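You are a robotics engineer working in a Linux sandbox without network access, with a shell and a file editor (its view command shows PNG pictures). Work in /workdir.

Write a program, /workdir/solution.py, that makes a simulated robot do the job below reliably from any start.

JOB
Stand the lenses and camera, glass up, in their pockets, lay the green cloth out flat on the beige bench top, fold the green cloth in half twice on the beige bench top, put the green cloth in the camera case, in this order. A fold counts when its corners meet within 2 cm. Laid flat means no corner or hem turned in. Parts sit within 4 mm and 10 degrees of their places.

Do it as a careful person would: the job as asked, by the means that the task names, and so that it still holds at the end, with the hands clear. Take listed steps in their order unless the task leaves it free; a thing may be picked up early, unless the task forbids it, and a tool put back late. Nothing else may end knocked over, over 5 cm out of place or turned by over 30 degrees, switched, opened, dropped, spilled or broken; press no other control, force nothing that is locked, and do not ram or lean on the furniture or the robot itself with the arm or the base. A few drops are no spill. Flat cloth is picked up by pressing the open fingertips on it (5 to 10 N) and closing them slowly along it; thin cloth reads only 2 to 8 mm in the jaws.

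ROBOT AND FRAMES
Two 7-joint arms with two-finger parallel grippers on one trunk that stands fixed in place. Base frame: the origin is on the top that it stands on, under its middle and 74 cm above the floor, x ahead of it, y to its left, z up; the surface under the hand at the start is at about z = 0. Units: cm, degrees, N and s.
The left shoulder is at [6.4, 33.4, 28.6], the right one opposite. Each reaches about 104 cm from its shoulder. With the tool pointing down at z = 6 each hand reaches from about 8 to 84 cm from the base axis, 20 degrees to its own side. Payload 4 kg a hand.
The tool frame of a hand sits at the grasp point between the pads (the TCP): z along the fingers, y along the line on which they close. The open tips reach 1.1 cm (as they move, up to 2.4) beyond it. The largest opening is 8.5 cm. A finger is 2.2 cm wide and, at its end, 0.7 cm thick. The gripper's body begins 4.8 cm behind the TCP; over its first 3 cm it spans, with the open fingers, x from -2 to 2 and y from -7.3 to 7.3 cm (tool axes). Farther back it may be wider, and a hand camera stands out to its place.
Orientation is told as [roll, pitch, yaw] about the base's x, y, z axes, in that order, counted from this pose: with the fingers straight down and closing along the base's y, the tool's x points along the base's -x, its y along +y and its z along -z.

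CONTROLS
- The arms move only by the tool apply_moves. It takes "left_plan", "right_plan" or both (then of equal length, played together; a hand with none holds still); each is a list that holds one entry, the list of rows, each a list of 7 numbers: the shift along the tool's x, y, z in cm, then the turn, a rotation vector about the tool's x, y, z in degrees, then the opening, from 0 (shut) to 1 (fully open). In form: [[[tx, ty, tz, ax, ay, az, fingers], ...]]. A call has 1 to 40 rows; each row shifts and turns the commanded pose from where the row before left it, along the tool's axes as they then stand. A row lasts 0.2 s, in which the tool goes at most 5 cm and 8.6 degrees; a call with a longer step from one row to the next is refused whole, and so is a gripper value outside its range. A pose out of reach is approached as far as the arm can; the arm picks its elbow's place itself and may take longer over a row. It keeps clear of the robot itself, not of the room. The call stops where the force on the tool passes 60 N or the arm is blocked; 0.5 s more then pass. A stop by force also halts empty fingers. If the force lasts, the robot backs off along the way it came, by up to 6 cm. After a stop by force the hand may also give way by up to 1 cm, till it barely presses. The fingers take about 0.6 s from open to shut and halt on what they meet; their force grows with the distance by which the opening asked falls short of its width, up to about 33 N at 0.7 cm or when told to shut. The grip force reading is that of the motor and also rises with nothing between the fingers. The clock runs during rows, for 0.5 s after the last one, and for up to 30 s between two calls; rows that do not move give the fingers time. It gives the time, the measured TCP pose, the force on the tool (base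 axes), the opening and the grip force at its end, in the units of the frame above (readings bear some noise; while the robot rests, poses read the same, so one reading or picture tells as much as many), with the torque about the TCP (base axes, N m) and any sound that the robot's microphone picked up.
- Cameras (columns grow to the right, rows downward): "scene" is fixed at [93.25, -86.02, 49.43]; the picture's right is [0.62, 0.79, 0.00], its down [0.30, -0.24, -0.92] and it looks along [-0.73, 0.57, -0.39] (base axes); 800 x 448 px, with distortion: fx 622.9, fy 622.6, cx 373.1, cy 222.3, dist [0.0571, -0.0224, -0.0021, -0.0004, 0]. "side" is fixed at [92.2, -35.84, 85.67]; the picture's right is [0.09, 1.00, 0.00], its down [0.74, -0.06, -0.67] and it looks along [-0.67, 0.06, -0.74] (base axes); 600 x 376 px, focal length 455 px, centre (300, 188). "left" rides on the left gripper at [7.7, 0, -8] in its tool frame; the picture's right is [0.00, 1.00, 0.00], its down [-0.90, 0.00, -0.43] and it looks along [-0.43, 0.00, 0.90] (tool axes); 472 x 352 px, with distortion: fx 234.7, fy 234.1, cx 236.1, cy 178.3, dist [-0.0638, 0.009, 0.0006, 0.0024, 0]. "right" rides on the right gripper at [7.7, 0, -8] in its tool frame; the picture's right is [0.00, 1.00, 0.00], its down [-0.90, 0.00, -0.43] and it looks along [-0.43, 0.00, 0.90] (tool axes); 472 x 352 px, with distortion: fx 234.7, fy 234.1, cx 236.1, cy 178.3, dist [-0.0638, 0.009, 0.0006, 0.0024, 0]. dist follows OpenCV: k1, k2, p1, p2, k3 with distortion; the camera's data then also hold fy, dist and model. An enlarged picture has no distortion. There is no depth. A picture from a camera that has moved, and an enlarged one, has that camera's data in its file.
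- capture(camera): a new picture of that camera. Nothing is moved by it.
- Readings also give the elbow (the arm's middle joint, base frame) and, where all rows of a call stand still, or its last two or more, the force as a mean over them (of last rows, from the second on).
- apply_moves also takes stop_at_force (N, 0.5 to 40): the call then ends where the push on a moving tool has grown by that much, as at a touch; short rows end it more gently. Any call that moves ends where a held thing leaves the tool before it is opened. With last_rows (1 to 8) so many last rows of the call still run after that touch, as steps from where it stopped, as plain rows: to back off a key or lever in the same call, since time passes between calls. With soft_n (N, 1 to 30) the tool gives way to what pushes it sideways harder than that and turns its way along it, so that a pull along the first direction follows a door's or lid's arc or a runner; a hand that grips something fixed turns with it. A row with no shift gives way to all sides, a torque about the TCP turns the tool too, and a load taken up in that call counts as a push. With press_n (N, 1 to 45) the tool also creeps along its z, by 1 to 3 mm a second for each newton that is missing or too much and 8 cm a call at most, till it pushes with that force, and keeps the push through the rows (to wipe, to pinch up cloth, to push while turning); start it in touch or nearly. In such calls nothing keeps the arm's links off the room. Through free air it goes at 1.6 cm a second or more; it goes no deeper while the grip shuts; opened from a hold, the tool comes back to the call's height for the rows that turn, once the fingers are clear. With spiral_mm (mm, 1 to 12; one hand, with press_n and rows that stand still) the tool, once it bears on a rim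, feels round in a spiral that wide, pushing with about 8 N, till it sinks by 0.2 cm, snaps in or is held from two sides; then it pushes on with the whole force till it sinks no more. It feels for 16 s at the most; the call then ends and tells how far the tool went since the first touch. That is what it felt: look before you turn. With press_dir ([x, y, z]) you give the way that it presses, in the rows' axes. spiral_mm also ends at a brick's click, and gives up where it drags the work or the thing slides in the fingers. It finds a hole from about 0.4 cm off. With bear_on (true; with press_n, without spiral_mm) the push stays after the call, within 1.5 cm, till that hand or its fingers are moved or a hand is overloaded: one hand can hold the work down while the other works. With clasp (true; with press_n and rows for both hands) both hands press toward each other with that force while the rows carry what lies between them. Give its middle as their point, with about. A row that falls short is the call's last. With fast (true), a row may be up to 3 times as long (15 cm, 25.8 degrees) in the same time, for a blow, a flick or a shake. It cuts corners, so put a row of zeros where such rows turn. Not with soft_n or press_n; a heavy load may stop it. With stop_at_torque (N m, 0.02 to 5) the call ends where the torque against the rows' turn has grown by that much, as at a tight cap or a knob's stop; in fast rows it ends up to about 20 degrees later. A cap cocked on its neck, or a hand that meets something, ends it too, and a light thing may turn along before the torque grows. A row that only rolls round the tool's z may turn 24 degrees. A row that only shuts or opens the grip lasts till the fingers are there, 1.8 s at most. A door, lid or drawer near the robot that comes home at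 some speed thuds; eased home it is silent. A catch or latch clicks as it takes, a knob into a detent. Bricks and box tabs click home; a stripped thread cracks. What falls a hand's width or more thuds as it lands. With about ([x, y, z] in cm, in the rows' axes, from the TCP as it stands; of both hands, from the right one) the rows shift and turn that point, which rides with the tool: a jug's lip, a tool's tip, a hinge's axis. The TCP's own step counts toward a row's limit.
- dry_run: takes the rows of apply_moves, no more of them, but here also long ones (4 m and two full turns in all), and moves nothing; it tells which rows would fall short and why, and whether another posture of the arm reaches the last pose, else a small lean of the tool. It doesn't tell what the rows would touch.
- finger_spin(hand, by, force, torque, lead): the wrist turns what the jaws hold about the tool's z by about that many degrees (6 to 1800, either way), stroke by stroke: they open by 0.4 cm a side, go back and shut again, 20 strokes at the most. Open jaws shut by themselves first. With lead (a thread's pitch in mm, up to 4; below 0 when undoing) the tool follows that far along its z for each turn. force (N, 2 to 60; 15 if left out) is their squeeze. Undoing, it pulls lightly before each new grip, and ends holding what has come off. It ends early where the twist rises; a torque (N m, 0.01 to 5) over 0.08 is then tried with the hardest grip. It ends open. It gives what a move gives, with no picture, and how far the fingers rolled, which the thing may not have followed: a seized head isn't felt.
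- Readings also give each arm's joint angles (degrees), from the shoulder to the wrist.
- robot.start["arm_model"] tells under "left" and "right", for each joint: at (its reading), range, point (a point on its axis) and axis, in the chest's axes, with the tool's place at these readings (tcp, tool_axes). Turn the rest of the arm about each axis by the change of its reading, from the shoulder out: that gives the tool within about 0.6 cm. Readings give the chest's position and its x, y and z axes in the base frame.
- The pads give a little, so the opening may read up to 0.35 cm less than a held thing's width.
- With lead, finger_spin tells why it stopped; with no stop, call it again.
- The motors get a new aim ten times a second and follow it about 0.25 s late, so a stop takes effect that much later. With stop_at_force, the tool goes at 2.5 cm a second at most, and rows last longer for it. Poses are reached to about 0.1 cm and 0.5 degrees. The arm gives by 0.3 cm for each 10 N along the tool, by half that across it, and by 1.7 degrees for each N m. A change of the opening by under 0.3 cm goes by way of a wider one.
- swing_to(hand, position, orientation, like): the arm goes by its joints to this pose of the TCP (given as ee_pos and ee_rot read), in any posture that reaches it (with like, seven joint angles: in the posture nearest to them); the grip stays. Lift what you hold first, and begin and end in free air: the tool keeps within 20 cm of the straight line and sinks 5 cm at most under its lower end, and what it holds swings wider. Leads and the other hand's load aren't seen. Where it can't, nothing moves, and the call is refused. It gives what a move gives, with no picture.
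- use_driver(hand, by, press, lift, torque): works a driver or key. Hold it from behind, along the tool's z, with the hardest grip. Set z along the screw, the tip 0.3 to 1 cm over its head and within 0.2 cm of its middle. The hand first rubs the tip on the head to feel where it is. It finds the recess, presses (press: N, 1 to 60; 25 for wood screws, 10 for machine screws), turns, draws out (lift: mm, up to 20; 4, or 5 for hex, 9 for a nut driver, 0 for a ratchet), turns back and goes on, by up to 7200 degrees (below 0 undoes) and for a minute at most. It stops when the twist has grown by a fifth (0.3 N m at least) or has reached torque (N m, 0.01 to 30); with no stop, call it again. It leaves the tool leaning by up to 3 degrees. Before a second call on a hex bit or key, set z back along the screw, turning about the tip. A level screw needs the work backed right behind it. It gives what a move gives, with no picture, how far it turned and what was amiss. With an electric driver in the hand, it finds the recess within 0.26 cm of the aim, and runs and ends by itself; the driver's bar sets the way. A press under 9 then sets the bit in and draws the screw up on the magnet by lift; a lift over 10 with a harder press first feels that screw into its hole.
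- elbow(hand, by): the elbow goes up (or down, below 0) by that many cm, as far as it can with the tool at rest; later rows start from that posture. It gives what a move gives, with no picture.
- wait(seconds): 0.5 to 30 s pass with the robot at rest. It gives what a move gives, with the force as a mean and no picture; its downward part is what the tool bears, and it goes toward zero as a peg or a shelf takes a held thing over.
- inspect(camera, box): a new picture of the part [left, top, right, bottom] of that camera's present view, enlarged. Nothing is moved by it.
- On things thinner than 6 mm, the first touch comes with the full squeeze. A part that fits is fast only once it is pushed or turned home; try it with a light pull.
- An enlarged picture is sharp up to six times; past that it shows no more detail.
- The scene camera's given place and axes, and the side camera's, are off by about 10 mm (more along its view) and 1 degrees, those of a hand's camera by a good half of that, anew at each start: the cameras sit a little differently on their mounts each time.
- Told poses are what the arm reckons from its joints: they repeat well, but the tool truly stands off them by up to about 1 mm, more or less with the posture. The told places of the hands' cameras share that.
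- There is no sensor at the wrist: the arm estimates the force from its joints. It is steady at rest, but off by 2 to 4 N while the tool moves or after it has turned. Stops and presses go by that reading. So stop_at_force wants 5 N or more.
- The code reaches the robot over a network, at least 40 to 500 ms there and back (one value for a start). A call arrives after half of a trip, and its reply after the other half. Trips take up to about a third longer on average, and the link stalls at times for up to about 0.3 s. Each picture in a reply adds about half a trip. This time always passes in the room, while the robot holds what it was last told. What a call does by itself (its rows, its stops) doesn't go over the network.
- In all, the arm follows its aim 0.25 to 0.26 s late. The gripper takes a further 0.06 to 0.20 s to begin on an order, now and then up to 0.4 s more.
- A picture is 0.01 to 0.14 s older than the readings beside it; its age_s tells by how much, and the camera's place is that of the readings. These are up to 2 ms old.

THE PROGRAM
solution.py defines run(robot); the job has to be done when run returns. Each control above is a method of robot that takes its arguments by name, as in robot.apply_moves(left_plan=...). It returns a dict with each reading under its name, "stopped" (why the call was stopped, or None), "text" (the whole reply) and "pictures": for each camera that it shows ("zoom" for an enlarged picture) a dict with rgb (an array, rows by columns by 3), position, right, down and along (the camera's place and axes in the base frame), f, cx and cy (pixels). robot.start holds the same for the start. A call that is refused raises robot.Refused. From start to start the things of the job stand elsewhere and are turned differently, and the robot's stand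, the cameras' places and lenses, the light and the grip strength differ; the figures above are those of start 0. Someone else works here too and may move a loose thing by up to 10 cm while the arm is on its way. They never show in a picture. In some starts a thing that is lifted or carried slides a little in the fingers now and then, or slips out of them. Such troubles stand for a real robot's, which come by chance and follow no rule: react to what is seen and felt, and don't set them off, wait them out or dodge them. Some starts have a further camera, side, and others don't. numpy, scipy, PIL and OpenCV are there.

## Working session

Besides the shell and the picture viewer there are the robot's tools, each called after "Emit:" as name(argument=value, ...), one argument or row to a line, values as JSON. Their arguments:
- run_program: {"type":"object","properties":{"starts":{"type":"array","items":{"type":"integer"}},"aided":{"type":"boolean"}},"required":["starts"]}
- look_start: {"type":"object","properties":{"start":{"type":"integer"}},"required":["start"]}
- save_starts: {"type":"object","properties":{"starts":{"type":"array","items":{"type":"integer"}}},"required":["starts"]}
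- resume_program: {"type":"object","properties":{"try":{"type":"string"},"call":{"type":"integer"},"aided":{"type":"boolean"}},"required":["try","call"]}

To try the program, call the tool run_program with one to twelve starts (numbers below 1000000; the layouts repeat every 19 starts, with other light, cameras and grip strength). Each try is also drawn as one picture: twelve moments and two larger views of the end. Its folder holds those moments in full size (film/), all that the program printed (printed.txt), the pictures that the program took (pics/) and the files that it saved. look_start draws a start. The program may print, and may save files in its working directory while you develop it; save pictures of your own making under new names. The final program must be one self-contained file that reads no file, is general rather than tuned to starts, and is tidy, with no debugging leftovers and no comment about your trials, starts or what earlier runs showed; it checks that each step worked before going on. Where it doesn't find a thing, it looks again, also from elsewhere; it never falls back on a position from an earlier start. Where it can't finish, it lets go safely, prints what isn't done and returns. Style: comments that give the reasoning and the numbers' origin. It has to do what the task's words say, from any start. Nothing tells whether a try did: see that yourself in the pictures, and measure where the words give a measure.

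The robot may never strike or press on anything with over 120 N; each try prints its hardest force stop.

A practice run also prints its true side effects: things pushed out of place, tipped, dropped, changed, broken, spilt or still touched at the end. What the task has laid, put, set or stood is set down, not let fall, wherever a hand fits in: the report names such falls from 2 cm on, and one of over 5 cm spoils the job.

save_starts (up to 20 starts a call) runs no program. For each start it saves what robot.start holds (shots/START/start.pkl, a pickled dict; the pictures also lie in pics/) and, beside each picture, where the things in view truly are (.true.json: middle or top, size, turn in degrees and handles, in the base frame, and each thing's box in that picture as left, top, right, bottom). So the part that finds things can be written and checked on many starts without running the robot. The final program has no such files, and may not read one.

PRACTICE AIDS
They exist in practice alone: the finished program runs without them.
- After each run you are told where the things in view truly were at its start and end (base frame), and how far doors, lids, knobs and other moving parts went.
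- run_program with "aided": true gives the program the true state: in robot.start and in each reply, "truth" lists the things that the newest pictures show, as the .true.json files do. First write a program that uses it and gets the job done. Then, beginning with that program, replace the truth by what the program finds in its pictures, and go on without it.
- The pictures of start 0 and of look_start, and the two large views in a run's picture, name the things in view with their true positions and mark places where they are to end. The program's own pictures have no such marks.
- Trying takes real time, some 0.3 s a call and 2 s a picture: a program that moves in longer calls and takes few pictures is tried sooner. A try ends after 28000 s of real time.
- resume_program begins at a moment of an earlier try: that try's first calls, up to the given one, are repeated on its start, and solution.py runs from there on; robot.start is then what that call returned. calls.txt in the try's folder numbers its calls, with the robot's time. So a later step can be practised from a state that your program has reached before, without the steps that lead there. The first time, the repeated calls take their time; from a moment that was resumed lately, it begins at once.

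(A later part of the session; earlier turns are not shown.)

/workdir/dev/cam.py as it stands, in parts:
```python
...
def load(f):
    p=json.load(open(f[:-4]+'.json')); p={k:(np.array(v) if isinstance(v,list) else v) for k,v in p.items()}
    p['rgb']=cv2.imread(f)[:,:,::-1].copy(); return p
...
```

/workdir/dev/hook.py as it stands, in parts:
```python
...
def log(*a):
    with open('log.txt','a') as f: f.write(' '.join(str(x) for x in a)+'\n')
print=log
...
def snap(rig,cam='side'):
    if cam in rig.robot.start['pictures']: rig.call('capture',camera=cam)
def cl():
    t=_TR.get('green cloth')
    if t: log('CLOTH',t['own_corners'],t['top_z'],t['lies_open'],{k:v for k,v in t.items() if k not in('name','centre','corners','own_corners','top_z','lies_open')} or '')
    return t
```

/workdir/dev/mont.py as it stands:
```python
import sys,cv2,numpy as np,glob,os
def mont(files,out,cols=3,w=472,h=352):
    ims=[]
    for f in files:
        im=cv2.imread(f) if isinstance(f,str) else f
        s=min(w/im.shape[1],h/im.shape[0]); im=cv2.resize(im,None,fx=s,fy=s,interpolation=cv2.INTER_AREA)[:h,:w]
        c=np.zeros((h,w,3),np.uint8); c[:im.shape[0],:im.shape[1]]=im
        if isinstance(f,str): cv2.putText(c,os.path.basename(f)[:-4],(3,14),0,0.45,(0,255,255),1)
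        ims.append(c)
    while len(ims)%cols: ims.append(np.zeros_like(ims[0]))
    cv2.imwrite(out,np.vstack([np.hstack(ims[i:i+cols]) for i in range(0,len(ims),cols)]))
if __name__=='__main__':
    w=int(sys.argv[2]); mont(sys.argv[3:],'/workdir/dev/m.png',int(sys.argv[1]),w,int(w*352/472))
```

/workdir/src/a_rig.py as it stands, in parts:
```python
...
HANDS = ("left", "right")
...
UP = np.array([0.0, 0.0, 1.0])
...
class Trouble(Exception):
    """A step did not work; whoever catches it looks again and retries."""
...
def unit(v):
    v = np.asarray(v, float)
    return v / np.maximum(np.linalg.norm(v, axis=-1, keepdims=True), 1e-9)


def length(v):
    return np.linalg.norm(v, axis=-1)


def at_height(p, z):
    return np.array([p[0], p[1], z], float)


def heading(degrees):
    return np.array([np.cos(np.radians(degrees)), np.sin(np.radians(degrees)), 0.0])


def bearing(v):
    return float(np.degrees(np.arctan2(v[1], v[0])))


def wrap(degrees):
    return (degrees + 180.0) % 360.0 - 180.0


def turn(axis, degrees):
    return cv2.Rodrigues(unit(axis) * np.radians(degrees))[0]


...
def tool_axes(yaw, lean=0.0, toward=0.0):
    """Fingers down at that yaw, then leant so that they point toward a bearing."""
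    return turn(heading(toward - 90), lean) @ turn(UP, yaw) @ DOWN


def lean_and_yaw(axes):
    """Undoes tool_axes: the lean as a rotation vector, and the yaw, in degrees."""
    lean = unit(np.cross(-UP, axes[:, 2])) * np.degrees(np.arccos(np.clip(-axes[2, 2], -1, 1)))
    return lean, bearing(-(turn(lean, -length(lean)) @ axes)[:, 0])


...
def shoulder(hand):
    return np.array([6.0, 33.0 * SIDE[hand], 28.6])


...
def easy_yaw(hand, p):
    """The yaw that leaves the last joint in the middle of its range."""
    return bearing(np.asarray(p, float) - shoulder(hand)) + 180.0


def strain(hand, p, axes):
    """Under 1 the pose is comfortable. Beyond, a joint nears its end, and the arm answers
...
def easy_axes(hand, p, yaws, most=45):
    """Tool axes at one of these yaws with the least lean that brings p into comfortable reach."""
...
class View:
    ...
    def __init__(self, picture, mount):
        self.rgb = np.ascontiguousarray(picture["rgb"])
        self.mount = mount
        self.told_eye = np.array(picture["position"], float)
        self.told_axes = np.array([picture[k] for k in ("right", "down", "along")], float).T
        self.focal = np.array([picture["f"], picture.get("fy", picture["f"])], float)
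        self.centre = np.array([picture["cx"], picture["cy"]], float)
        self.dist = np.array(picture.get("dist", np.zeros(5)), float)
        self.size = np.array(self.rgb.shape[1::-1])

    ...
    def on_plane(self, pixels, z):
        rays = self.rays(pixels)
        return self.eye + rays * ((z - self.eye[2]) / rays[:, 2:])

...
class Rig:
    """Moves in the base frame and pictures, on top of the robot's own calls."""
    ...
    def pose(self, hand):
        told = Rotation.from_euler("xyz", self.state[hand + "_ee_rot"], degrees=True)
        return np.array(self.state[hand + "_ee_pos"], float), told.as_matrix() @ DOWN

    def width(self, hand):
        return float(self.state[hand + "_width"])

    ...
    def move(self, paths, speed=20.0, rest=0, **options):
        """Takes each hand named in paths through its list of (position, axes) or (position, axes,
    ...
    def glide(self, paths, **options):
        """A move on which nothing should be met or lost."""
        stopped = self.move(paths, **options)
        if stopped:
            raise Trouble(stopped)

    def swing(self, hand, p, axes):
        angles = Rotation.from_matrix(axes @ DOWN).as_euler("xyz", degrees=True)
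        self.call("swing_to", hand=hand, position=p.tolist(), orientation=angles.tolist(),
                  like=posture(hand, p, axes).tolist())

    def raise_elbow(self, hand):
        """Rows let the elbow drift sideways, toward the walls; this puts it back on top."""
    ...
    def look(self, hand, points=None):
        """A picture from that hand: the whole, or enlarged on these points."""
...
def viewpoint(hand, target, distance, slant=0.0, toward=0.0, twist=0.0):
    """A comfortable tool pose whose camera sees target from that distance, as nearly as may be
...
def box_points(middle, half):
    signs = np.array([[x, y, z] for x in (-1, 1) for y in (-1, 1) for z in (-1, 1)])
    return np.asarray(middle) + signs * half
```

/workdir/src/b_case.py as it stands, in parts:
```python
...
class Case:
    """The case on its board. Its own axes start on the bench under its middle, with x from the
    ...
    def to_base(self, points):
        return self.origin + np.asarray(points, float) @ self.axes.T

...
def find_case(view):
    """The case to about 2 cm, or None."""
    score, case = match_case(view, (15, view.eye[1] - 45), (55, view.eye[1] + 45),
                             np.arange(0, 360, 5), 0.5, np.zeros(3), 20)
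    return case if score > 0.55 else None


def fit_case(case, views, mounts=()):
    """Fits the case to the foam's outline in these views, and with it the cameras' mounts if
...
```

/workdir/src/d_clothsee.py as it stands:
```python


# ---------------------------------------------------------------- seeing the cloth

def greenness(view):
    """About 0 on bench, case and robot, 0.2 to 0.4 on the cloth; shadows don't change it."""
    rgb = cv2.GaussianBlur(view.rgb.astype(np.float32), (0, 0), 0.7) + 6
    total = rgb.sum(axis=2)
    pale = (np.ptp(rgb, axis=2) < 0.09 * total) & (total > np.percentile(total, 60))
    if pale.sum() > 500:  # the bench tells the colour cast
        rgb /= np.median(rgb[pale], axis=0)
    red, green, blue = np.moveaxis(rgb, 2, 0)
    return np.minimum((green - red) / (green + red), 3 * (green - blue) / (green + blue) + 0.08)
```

```bash
cd /workdir; sed -i 's/self.centre = np.array(\[picture\["cx"\], picture\["cy"\]\], float)/self.centre = np.array([picture["cx"], picture["cy"]]) - 0.5  # to count from a pixel'"'"'s middle/' src/a_rig.py
cat >> src/a_rig.py <<'EOF'


def tip_reach(opening):
    """How far the tips stand beyond the TCP: they swing on 5.7 cm links, from 1.1 to 2.4 cm."""
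    return np.sqrt(5.7 ** 2 - (opening / 2 - 0.55) ** 2) - 3.27
EOF
cat >> src/d_clothsee.py <<'EOF'


OUTLINE_STEP = 0.2


def cloth_rim(view):
    """The pixels round the largest green patch, or None."""
    green = cv2.resize(greenness(view), None, fx=2, fy=2)
    mask = cv2.morphologyEx((green > 0.075).astype(np.uint8), cv2.MORPH_OPEN, np.ones((3, 3)))
    mask = cv2.morphologyEx(mask, cv2.MORPH_CLOSE, np.ones((5, 5)))  # the sheen on a crease is grey
    count, labels = cv2.connectedComponents(mask)
    sure = np.bincount(labels[green > 0.18], minlength=count)
    sure[0] = 0
    if sure.max() < 600:
        return None
    rims, _ = cv2.findContours((labels == sure.argmax()).astype(np.uint8), cv2.RETR_EXTERNAL,
                               cv2.CHAIN_APPROX_NONE)
    return max(rims, key=len)[:, 0] / 2 - 0.25


class Outline:
    """The outline of the lying cloth, anticlockwise, in the base frame."""

    def __init__(self, view, rim, z=0.15):
        self.view = view
        self.cut_off = bool(rim.min() < 1 or np.any(rim > view.size - 2))
        points = ndimage.gaussian_filter1d(view.on_plane(rim, z), 1.2, axis=0, mode="wrap")
        moments = cv2.moments(points[:, :2].astype(np.float32))
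        self.area = moments["m00"]
        self.middle = np.array([moments["m10"] / self.area, moments["m01"] / self.area, 0])
        if cv2.contourArea(points[:, :2].astype(np.float32), oriented=True) < 0:
            points = points[::-1]
        run = np.r_[0, np.cumsum(length(np.diff(points, axis=0)))]
        even = np.arange(0, run[-1], OUTLINE_STEP)
        self.points = np.c_[np.interp(even, run, points[:, 0]), np.interp(even, run, points[:, 1]),
                            np.zeros(len(even))]

    def angles(self, arm):
        """The inner angle at each point between the chords of that length, and its bisector."""
        steps = int(arm / OUTLINE_STEP)
        ahead, back = (np.roll(self.points, k, axis=0) - self.points for k in (-steps, steps))
        first = np.degrees(np.arctan2(ahead[:, 1], ahead[:, 0]))
        angle = (np.degrees(np.arctan2(back[:, 1], back[:, 0])) - first) % 360
        return angle, first + angle / 2

    def tips(self, bluntest=140):
        """The points that stick out, as (place, inward bearing, angle)."""
        wide, inward = self.angles(4.0)
        angle = (wide + self.angles(1.2)[0]) / 2
        least = ndimage.minimum_filter1d(angle, int(4.0 / OUTLINE_STEP), mode="wrap")
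        return [(self.points[k], inward[k], angle[k])
                for k in np.flatnonzero((angle == least) & (angle < bluntest))]
EOF
cat > dev/exp3.py <<'EOF'

def start_up(rig):
    for t in rig.robot.start.get('truth',[]):
        if 'centre' in t: _TR[t['name']]=t
    rig.swing('right',np.array([40,-45,40.]),tool_axes(180)); rig.swing('left',np.array([43,12,40.]),tool_axes(180))
    v0=rig.look('left'); vr=rig.look('right'); case=find_case(v0); vs=[v0]
    strip=case.to_base([Case.POCKET_X,0,3.3])
    for h in HANDS:
        out=bearing(strip-shoulder(h))
        for d,sl,to,tw in ((24,22,out+90,-70),(34,0,0,0),(24,22,out-90,70)):
            rig.glide({h:[viewpoint(h,strip,d,sl,to,tw)]},rest=1); vs.append(rig.look(h,case.strip()))
        if h=='left': rig.glide({h:[(np.array([40,case.pose[1]+32,35.]),tool_axes(180))]}); rig.raise_elbow(h)
    case,e=fit_case(case,vs,[rig.mount[h] for h in HANDS]); log('CASE',case.pose,e,rig.mount)
    return case,vr

def pinch_pose(hand,spot,inward,opening,roll):
    best=None
    for off in (0,20,-20,40,-40):
        for flip in (90,-90):
            for tilt in (0,8,-8,16,-16,24,-24,32,-32):
                way=inward+off
                axes=turn(heading(way-90),roll)@turn(heading(way),tilt)@tool_axes(way+flip)
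                low=np.array([-0.6*np.sign(axes[2,0])*(tilt!=0),0,tip_reach(opening)])
                p=spot-axes@low; p[2]=-axes[2,2]*tip_reach(opening)+1.1*abs(axes[2,0])
                c=300*max(strain(hand,p,axes)-1,0)+abs(off)/4+abs(tilt)/2+2*strain(hand,p,axes)+(50 if axes[2,0]<-0.42 else 0)
                if best is None or c<best[0]: best=c,p,axes,way,off,tilt
    log('pinch',hand,spot,'inward %.0f off %d tilt %d'%(inward,*best[4:]))
    return best[1:4]
def pinch(rig,hand,tip,inward,var):
    opening,bite,fixed,roll=[(6.8,4.6,0,0),(5.0,3.2,1,2),(5.5,3.2,0,2)][var]
    p,axes,way=pinch_pose(hand,tip,inward,opening,roll)
    p=p+heading(way)*(bite-opening/2)
    rig.glide({hand:[(p+8*UP,axes,opening)]}); rig.glide({hand:[(p+0.6*UP,axes)]},speed=12)
    down=(axes.T@-UP).tolist()
    rig.move({hand:[rig.pose(hand)]},rest=2,press_n=7,press_dir=down)
    p,axes=rig.pose(hand)
    rig.move({hand:[(p+fixed*heading(way)*opening/2,axes,0.0)]},speed=3.5,rest=2,press_n=7,press_dir=down)
    p,axes=rig.pose(hand)
    rig.move({hand:[(p+4*UP,axes)]},speed=10)
    p,axes=rig.pose(hand)
    rig.look(hand,box_points(p+axes[:,2]*1.5,2.2)); cl()
    ok=rig.width(hand)>0.04
    log('PINCH var',var,'ok' if ok else 'MISS',rig.width(hand))
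    return ok
def see(rig,hand,middle,half,dist=36):
    rig.glide({hand:[(*viewpoint(hand,middle,dist),8.5)]})
    v=rig.look(hand,box_points(middle,[half,half,0])); cl()
    return Outline(v,cloth_rim(v))
def held(hand,p,yaw):
    p=np.array(p,float); return p,easy_axes(hand,p,[yaw])
def yaw_of(rig,h): return lean_and_yaw(rig.pose(h)[1])[1]
def release(rig,hands,w=5.0):
    rig.move({h:[(*rig.pose(h),w)] for h in hands},speed=8,rest=1)
    rig.move({h:[held(h,rig.pose(h)[0]+9*UP,yaw_of(rig,h))] for h in hands},speed=15)

def run(robot):
    rig=Rig(robot); case,vr=start_up(rig)
    var=int(round(robot.start['right_ee_pos'][2]*100))%3
    yL=case.pose[1]-17
    mid=Outline(vr,cloth_rim(vr)).middle
    def grab(h,middle,half,score):
        for k in range(3):
            o=see(rig,h,middle,half); tips=o.tips(); log('tips',[(t[0][:2].round(1).tolist(),round(t[2])) for t in tips])
            t=max(tips,key=lambda t:score(t,o))
            if pinch(rig,h,t[0],t[1],(var+k)%3): return
        raise Trouble('no pinch')
    grab('right',mid,17,lambda t,o:length(t[0]-o.middle)-t[2]/10+0.3*t[0][0])
    p=rig.pose('right')[0]; T=np.array([36,yL+1,0.])
    lv=viewpoint('left',T+12*UP,38,65,-80)
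    rig.glide({'right':[held('right',[p[0],p[1]+5,35],160),held('right',T+48*UP,180)],'left':[rig.pose('left'),lv]},rest=3)
    v=rig.look('left'); cl(); snap(rig)
    rays=v.rays(cloth_rim(v)); n=unit(at_height(T-v.eye,0)); P=v.eye+rays*((T-v.eye)@n/(rays@n))[:,None]
    low=P[P[:,2].argmin()]; hang=48-low[2]; log('low',low,'hang',hang)
    rig.glide({'right':[held('right',T+(hang+1)*UP,180),held('right',T+[0,-0.6*hang,0.5*hang],180),held('right',T+[0,-hang-3,6],160)]},speed=15)
    grab('left',T+[0,-8,0],14,lambda t,o:t[0][1]-t[2]/20)
    a,b=rig.pose('left')[0],rig.pose('right')[0]; d=length(a-b); log('span',d)
    yl,yr=yaw_of(rig,'left'),yaw_of(rig,'right')
    def both(way,d,yl,yr,y0,**k):
        rig.glide({'left':[held('left',[x,y0,z],yl) for x,z in way],'right':[held('right',[x,y0-d,z],yr) for x,z in way]},**k)
    both([(42,25),(54,38)],d,yl,yr,yL,rest=3); snap(rig); snap(rig,'scene'); cl()
    both([(54,31),(38,16),(24,4)],d,yl,yr,yL,speed=15)
    release(rig,['right'])
    grab('right',np.array([42,yL-20,0.]),18,lambda t,o:t[0][0]-t[2]/20)
    a,b=rig.pose('left')[0],rig.pose('right')[0]; log('span',length(a-b))
    rot=wrap(-90-bearing(b-a)); yr=yaw_of(rig,'right')+rot
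    d=31.5-2*0.7*[4.6,3.2,3.2][var]; yl=yl-45; ins=(31.5-d)/2
    yl,yr=[easy_yaw(h,q)+np.clip(wrap(y-easy_yaw(h,q)),-95,95) for h,y,q in (('left',yl,[38,yL,0]),('right',yr,[38,yL-30,0]))]
    both([(32,25),(22,38)],d,yl,yr,yL-ins,rest=3); snap(rig); snap(rig,'scene'); cl()
    both([(20,33),(38,17),(53,3.5)],d,yl,yr,yL-ins,speed=15); snap(rig); cl()
    release(rig,HANDS)
    rig.glide({'left':[(np.array([42,yL+35,30.]),tool_axes(160))]})
    o=see(rig,'right',np.array([39,yL-16,0.]),19,42); log('AREA',o.area,[(t[0][:2].round(1).tolist(),round(t[2])) for t in o.tips()])
EOF
cat src/*.py dev/hook.py dev/exp3.py > solution.py; python3 -c "
import pickle
print([(s,int(round(pickle.load(open(f'shots/{s}/start.pkl','rb'))['right_ee_pos'][2]*100))%3) for s in range(19)])"
```

```text
[(0, 0), (1, 0), (2, 0), (3, 0), (4, 1), (5, 2), (6, 0), (7, 2), (8, 0), (9, 2), (10, 1), (11, 2), (12, 1), (13, 1), (14, 2), (15, 0), (16, 2), (17, 1), (18, 1)]
```

Emit:
run_program(
  starts=[0,3,4,5,7,13],
  aided=true,
)

```text
start 0: the program ran to its end; ended at 157 s after 61 calls; force stops 0; side effects: none; picture: runs/007_start0/film.png
truly, at the start (base frame, cm): silver lens middle [45.5, 8.2, 2.8], turned -157.0 degrees; black lens middle [30.3, 17.3, 2.7], turned -10.0 degrees; gold lens middle [51.9, 5.3, 3.0], turned 37.0 degrees; blue camera middle [50.6, 14.5, 2.0], turned 2.0 degrees; green cloth middle [27.1, -67.5, 1.6], its own corners [[22.1, -74.5, 0.1], [17.9, -68.2, 0.1], [40.0, -69.1, 0.1], [25.5, -75.7, 0.1]], 27% lying open; beige bench top top [16.5, -19.5, 0.0], turned 90.0 degrees; camera case top [39.9, -9.0, 1.3], turned 90.0 degrees; camera kit board middle [36.5, -4.5, 0.5], turned 90.0 degrees; camera case middle [36.5, -9.0,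 2.2], turned 90.0 degrees
truly, at the end (base frame, cm): silver lens middle [45.5, 8.2, 2.8], turned -157.0 degrees; black lens middle [30.3, 17.3, 2.7], turned -10.0 degrees; gold lens middle [51.9, 5.3, 3.0], turned 37.0 degrees; blue camera middle [50.6, 14.5, 2.0], turned 2.0 degrees; green cloth middle [42.1, -40.0, 0.4], its own corners [[55.2, -25.7, 0.9], [54.5, -55.6, 0.4], [21.2, -53.8, 0.1], [35.3, -26.0, 0.1]], 78% lying open; beige bench top top [16.5, -19.5, 0.0], turned 90.0 degrees; camera case top [39.9, -9.0, 1.3], turned 90.0 degrees; camera kit board middle [36.5, -4.5, 0.5], turned 90.0 degrees; camera case middle [36.5, -9.0, 2.2], turned 90.0 degrees

start 3: the program ran to its end; ended at 131 s after 61 calls; force stops 0; side effects: none; picture: runs/007_start3/film.png
truly, at the start (base frame, cm): silver lens middle [53.9, 49.9, 1.9], turned -162.0 degrees; black lens middle [36.7, 40.5, 3.6], turned -156.0 degrees; gold lens middle [31.6, 35.6, 3.0], turned 71.0 degrees; blue camera middle [42.8, 44.6, 2.4], turned -61.0 degrees; green cloth middle [23.2, -37.6, 2.0], its own corners [[19.7, -47.1, 0.1], [14.1, -37.3, 0.2], [32.0, -37.2, 0.1], [25.2, -44.0, 0.1]], 22% lying open; beige bench top top [16.5, 10.5, 0.0], turned 90.0 degrees; camera case top [39.9, 21.0, 1.3], turned 90.0 degrees; camera kit board middle [36.5, 25.5, 0.5], turned 90.0 degrees; camera case middle [36.5, 21.0, 2.2], turned 90.0 degrees
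truly, at the end (base frame, cm): silver lens middle [53.9, 49.9, 1.9], turned -162.0 degrees; black lens middle [36.7, 40.5, 3.6], turned -156.0 degrees; gold lens middle [31.6, 35.6, 3.0], turned 71.0 degrees; blue camera middle [42.8, 44.6, 2.4], turned -61.0 degrees; green cloth middle [37.7, -13.2, 0.3], its own corners [[54.5, 2.8, 0.1], [54.7, -25.8, 0.9], [24.5, -32.3, 0.1], [25.7, 1.7, 0.1]], 86% lying open; beige bench top top [16.5, 10.5, 0.0], turned 90.0 degrees; camera case top [39.9, 21.0, 1.3], turned 90.0 degrees; camera kit board middle [36.5, 25.5, 0.5], turned 90.0 degrees; camera case middle [36.5, 21.0, 2.2], turned 90.0 degrees

start 4: the program ran to its end; ended at 138 s after 61 calls; force stops 0; side effects: none; picture: runs/007_start4/film.png
truly, at the start (base frame, cm): silver lens middle [51.7, 13.4, 2.4], turned 142.0 degrees; black lens middle [29.2, 6.0, 3.6], turned -3.0 degrees; gold lens middle [33.8, 15.3, 1.1], turned -179.0 degrees; blue camera middle [26.1, 21.8, 2.0], turned -97.0 degrees; green cloth middle [26.1, -71.9, 1.7], its own corners [[26.2, -82.3, 0.1], [17.0, -76.5, 0.1], [33.8, -69.0, 0.1], [29.9, -76.2, 0.2]], 22% lying open; beige bench top top [16.5, -19.5, 0.0], turned 90.0 degrees; camera case top [39.9, -9.0, 1.3], turned 90.0 degrees; camera kit board middle [36.5, -4.5, 0.5], turned 90.0 degrees; camera case middle [36.5, -9.0, 2.2], turned 90.0 degrees
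truly, at the end (base frame, cm): silver lens middle [51.7, 13.4, 2.4], turned 142.0 degrees; black lens middle [29.2, 6.0, 3.6], turned -3.0 degrees; gold lens middle [33.8, 15.3, 1.1], turned -179.0 degrees; blue camera middle [26.1, 21.8, 2.0], turned -97.0 degrees; green cloth middle [38.1, -43.9, 0.3], its own corners [[53.4, -26.4, 1.4], [52.2, -57.4, 0.1], [25.8, -61.6, 0.1], [26.2, -28.1, 0.1]], 84% lying open; beige bench top top [16.5, -19.5, 0.0], turned 90.0 degrees; camera case top [39.9, -9.0, 1.3], turned 90.0 degrees; camera kit board middle [36.5, -4.5, 0.5], turned 90.0 degrees; camera case middle [36.5, -9.0, 2.2], turned 90.0 degrees

start 5: the program ran to its end; ended at 133 s after 61 calls; force stops 0; side effects: none; picture: runs/007_start5/film.png
truly, at the start (base frame, cm): silver lens middle [45.8, 10.8, 2.8], turned 53.0 degrees; black lens middle [27.7, 6.5, 3.6], turned -69.0 degrees; gold lens middle [54.3, 6.0, 2.1], turned 79.0 degrees; blue camera middle [29.8, 21.2, 2.0], turned 48.0 degrees; green cloth middle [21.8, -78.6, 2.0], its own corners [[21.3, -86.5, 0.1], [12.6, -82.6, 1.3], [27.6, -73.3, 0.3], [23.7, -85.7, 0.1]], 19% lying open; beige bench top top [16.5, -19.5, 0.0], turned 90.0 degrees; camera case top [39.9, -9.0, 1.3], turned 90.0 degrees; camera kit board middle [36.5, -4.5, 0.5], turned 90.0 degrees; camera case middle [36.5, -9.0, 2.2], turned 90.0 degrees
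truly, at the end (base frame, cm): silver lens middle [45.8, 10.8, 2.8], turned 53.0 degrees; black lens middle [27.7, 6.5, 3.6], turned -69.0 degrees; gold lens middle [54.3, 6.0, 2.1], turned 79.0 degrees; blue camera middle [29.8, 21.2, 2.0], turned 48.0 degrees; green cloth middle [37.5, -42.1, 0.4], its own corners [[53.4, -27.5, 3.9], [28.6, -26.8, 0.1], [19.6, -59.7, 0.1], [53.8, -56.0, 0.1]], 78% lying open; beige bench top top [16.5, -19.5, 0.0], turned 90.0 degrees; camera case top [39.9, -9.0, 1.3], turned 90.0 degrees; camera kit board middle [36.5, -4.5, 0.5], turned 90.0 degrees; camera case middle [36.5, -9.0, 2.2], turned 90.0 degrees

start 7: the program ran to its end; ended at 137 s after 61 calls; force stops 0; side effects: none; picture: runs/007_start7/film.png
truly, at the start (base frame, cm): silver lens middle [48.7, 40.1, 2.8], turned -154.0 degrees; black lens middle [21.4, 36.6, 3.6], turned -179.0 degrees; gold lens middle [40.2, 41.5, 3.0], turned -92.0 degrees; blue camera middle [35.6, 39.5, 2.9], turned -159.0 degrees; green cloth middle [28.6, -42.7, 1.8], its own corners [[27.4, -50.4, 0.1], [19.3, -44.1, 0.3], [39.7, -37.8, 0.1], [30.5, -50.1, 0.2]], 26% lying open; beige bench top top [16.5, 10.5, 0.0], turned 90.0 degrees; camera case top [39.9, 21.0, 1.3], turned 90.0 degrees; camera kit board middle [36.5, 25.5, 0.5], turned 90.0 degrees; camera case middle [36.5, 21.0, 2.2], turned 90.0 degrees
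truly, at the end (base frame, cm): silver lens middle [48.7, 40.1, 2.8], turned -154.0 degrees; black lens middle [21.4, 36.6, 3.6], turned -179.0 degrees; gold lens middle [40.2, 41.5, 3.0], turned -92.0 degrees; blue camera middle [35.6, 39.5, 2.9], turned -159.0 degrees; green cloth middle [37.7, -12.0, 0.2], its own corners [[55.1, 2.5, 1.6], [54.6, -27.1, 0.9], [25.6, -30.1, 0.1], [28.1, 4.7, 0.2]], 81% lying open; beige bench top top [16.5, 10.5, 0.0], turned 90.0 degrees; camera case top [39.9, 21.0, 1.3], turned 90.0 degrees; camera kit board middle [36.5, 25.5, 0.5], turned 90.0 degrees; camera case middle [36.5, 21.0, 2.2], turned 90.0 degrees

start 13: the program ran to its end; ended at 152 s after 61 calls; force stops 0; side effects: none; picture: runs/007_start13/film.png
truly, at the start (base frame, cm): silver lens middle [43.8, 13.5, 2.4], turned 6.0 degrees; black lens middle [47.2, 5.7, 3.6], turned 176.0 degrees; gold lens middle [51.5, 10.7, 3.0], turned 46.0 degrees; blue camera middle [29.3, 22.9, 2.0], turned -13.0 degrees; green cloth middle [28.2, -78.8, 2.0], its own corners [[24.3, -89.9, 0.1], [18.5, -78.2, 0.2], [39.1, -76.5, 1.3], [33.1, -85.4, 0.3]], 20% lying open; beige bench top top [16.5, -19.5, 0.0], turned 90.0 degrees; camera case top [39.9, -9.0, 1.3], turned 90.0 degrees; camera kit board middle [36.5, -4.5, 0.5], turned 90.0 degrees; camera case middle [36.5, -9.0, 2.2], turned 90.0 degrees
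truly, at the end (base frame, cm): silver lens middle [43.8, 13.5, 2.4], turned 6.0 degrees; black lens middle [47.2, 5.7, 3.6], turned 176.0 degrees; gold lens middle [51.5, 10.7, 3.0], turned 46.0 degrees; blue camera middle [29.3, 22.9, 2.0], turned -13.0 degrees; green cloth middle [37.4, -42.5, 0.4], its own corners [[55.4, -27.9, 1.0], [21.4, -26.3, 0.1], [20.4, -60.5, 0.6], [54.2, -56.3, 0.1]], 87% lying open; beige bench top top [16.5, -19.5, 0.0], turned 90.0 degrees; camera case top [39.9, -9.0, 1.3], turned 90.0 degrees; camera kit board middle [36.5, -4.5, 0.5], turned 90.0 degrees; camera case middle [36.5, -9.0, 2.2], turned 90.0 degrees
```

```bash
cd /workdir; for d in runs/007*; do echo $d; grep -E "^(CASE|PINCH|low|span|AREA)|stopped|short|REFU" $d/log.txt | cut -c1-220; grep CLOTH $d/log.txt | tail -1; done
```

```text
runs/007_start0
CASE [36.56 -9.1  -0.18] 0.023572741864947344 {'left': array([-0.01,  0.15,  0.83, -0.13, -0.02,  0.05]), 'right': array([ 0.13, -0.44, -0.11, -0.17, -0.24,  0.12])}
PINCH var 0 ok 0.27
low [ 38.03 -25.28  10.95] hang 37.047483377270574
PINCH var 0 ok 0.27
span 29.66832823062331
PINCH var 0 ok 0.2
span 27.077200741583315
AREA 985.2125747756418 [([56.1, -27.9], 130), ([55.0, -25.4], 87), ([36.8, -21.9], 133), ([30.6, -25.3], 138), ([21.5, -53.6], 100), ([52.1, -58.3], 125)]
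CLOTH [[55.2, -25.7, 0.9], [54.5, -55.6, 0.4], [21.2, -53.8, 0.1], [35.3, -26.0, 0.1]] 2.7 0.78 
runs/007_start13
CASE [36.45 -9.25 -0.17] 0.05976529245948941 {'left': array([-0.54, -0.86, -0.18, -0.48,  0.19, -0.02]), 'right': array([-1.74,  1.03,  1.27,  0.99,  2.76,  0.95])}
PINCH var 1 ok 0.23
low [ 38.3  -25.56   9.41] hang 38.58606663069125
PINCH var 1 ok 0.16
span 32.547187282467284
PINCH var 1 ok 0.16
span 28.785282697934374
AREA 1098.648759200756 [([55.3, -28.5], 102), ([21.9, -27.1], 112), ([19.6, -61.3], 89), ([53.5, -58.0], 136)]
CLOTH [[55.4, -27.9, 1.0], [21.4, -26.3, 0.1], [20.4, -60.5, 0.6], [54.2, -56.3, 0.1]] 2.5 0.87 
runs/007_start3
CASE [36.57 20.89 -0.53] 0.033773205701707394 {'left': array([ 0.32, -0.7 , -1.01, -1.3 ,  0.57,  1.28]), 'right': array([-0.44, -0.02, -0.63,  0.15, -0.03, -0.05])}
PINCH var 0 ok 0.87
low [35.78  4.88  4.16] hang 43.838459709600215
PINCH var 0 ok 0.15
span 38.402075464745394
PINCH var 0 ok 0.25
span 31.141512487353598
AREA 1091.0380778809836 [([52.6, 3.5], 128), ([23.3, 2.8], 110), ([23.4, -33.1], 109), ([53.3, -27.8], 133), ([54.9, -26.2], 135), ([54.8, 0.0], 122)]
CLOTH [[54.5, 2.8, 0.1], [54.7, -25.8, 0.9], [24.5, -32.3, 0.1], [25.7, 1.7, 0.1]] 2.3 0.86 
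runs/007_start4
CASE [36.48 -8.98 -0.28] 0.019816856936482066 {'left': array([-0.3 , -0.58, -0.35,  0.09,  0.59,  0.01]), 'right': array([ 0.95,  0.2 , -0.07, -0.52, -1.56, -0.65])}
PINCH var 1 ok 0.68
low [ 39.12 -25.35   4.83] hang 43.166126482759765
PINCH var 1 ok 0.16
span 38.49235248721491
PINCH var 1 ok 0.21
span 28.12256211656399
AREA 1054.8071846288003 [([53.6, -25.5], 99), ([25.2, -25.9], 108), ([23.4, -61.1], 103)]
CLOTH [[53.4, -26.4, 1.4], [52.2, -57.4, 0.1], [25.8, -61.6, 0.1], [26.2, -28.1, 0.1]] 2.6 0.84 
runs/007_start5
CASE [36.55 -9.1  -0.12] 0.01821406404974396 {'left': array([ 0.09, -0.05,  0.01, -0.19,  0.6 ,  0.39]), 'right': array([-0.29,  0.56, -1.75,  0.5 ,  0.69,  0.83])}
PINCH var 2 ok 0.21
low [ 34.19 -24.92   7.05] hang 40.94618272071168
PINCH var 2 ok 0.15
span 38.84721997775387
PINCH var 2 ok 0.15
span 29.85186928820371
AREA 990.0679456632224 [([54.0, -26.3], 86), ([28.9, -26.3], 120), ([19.5, -59.7], 97), ([54.3, -55.6], 138)]
CLOTH [[53.4, -27.5, 3.9], [28.6, -26.8, 0.1], [19.6, -59.7, 0.1], [53.8, -56.0, 0.1]] 3.9 0.78 
runs/007_start7
CASE [36.47 20.86 -0.71] 0.025701421570590712 {'left': array([ 0.42,  0.  ,  0.18, -0.89,  0.2 ,  0.23]), 'right': array([-0.13, -0.27, -0.25, -0.05, -0.48,  0.44])}
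PINCH var 2 ok 0.24
low [39.58  5.05  7.3 ] hang 40.700503681998335
PINCH var 2 ok 0.17
span 39.27109496818239
PINCH var 2 ok 0.17
span 28.528035333685352
AREA 1013.5087532561274 [([52.6, 3.4], 93), ([25.6, 5.7], 105), ([22.7, -29.8], 103), ([54.5, -27.5], 109), ([54.4, 0.4], 100)]
CLOTH [[55.1, 2.5, 1.6], [54.6, -27.1, 0.9], [25.6, -30.1, 0.1], [28.1, 4.7, 0.2]] 2.5 0.81 
```

```bash
cd /workdir
python3 dev/mont.py 6 300 $(for s in 0 3 4 5 7 13; do d=runs/007_start$s; echo $d/v012.png $d/v013.png $d/v014.png $d/v015.png $(ls $d/pics/*side.png | tail -2 | head -1) $d/v016.png; done)
```

```text
(no output)
```

View /workdir/dev/m.png

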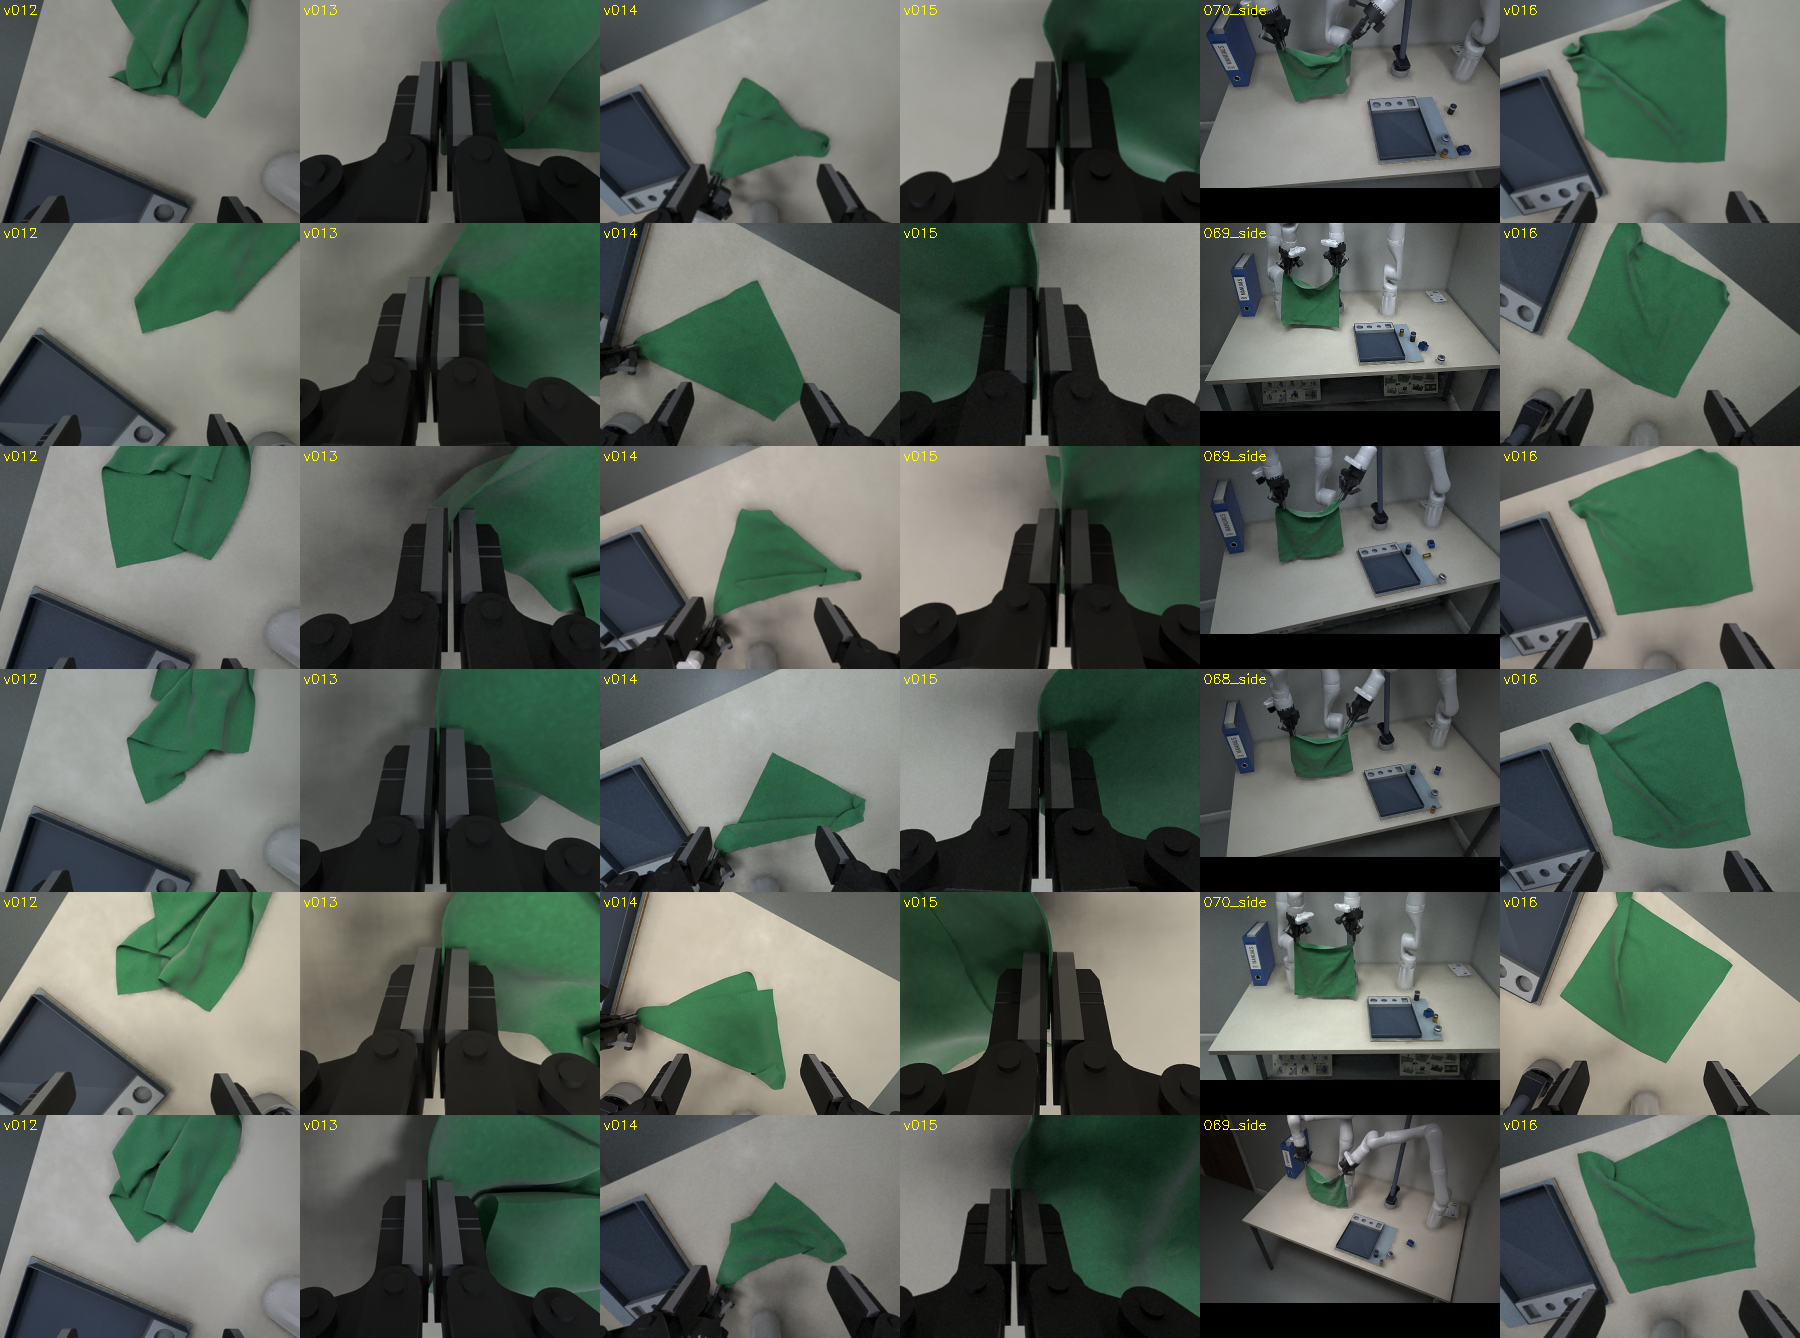

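```bash
cd /workdir && ls src dev runs | head -100 && wc -l src/*.py dev/*.py
```

```text
dev:
base0.py
cam.py
dv.py
exp1.py
exp2.py
exp3.py
hook.py
m.png
m2.png
mont.py
scene0.png
scene1.png
side0.png
side1.png
t1.py
t2.py
t3.py
t4.py

runs:
002_start0
003_start0
004_start0
005_start1
005_start3
006_start10
006_start13
006_start15
006_start16
006_start17
006_start18
006_start3
006_start4
006_start6
006_start7
006_start8
006_start9
007_start0
007_start13
007_start3
007_start4
007_start5
007_start7

src:
a_rig.py
b_case.py
d_clothsee.py
  318 src/a_rig.py
  186 src/b_case.py
   65 src/d_clothsee.py
   52 dev/base0.py
   24 dev/cam.py
   27 dev/dv.py
   38 dev/exp1.py
   27 dev/exp2.py
   92 dev/exp3.py
   36 dev/hook.py
   13 dev/mont.py
   15 dev/t1.py
    8 dev/t2.py
   18 dev/t3.py
   10 dev/t4.py
  929 total
```

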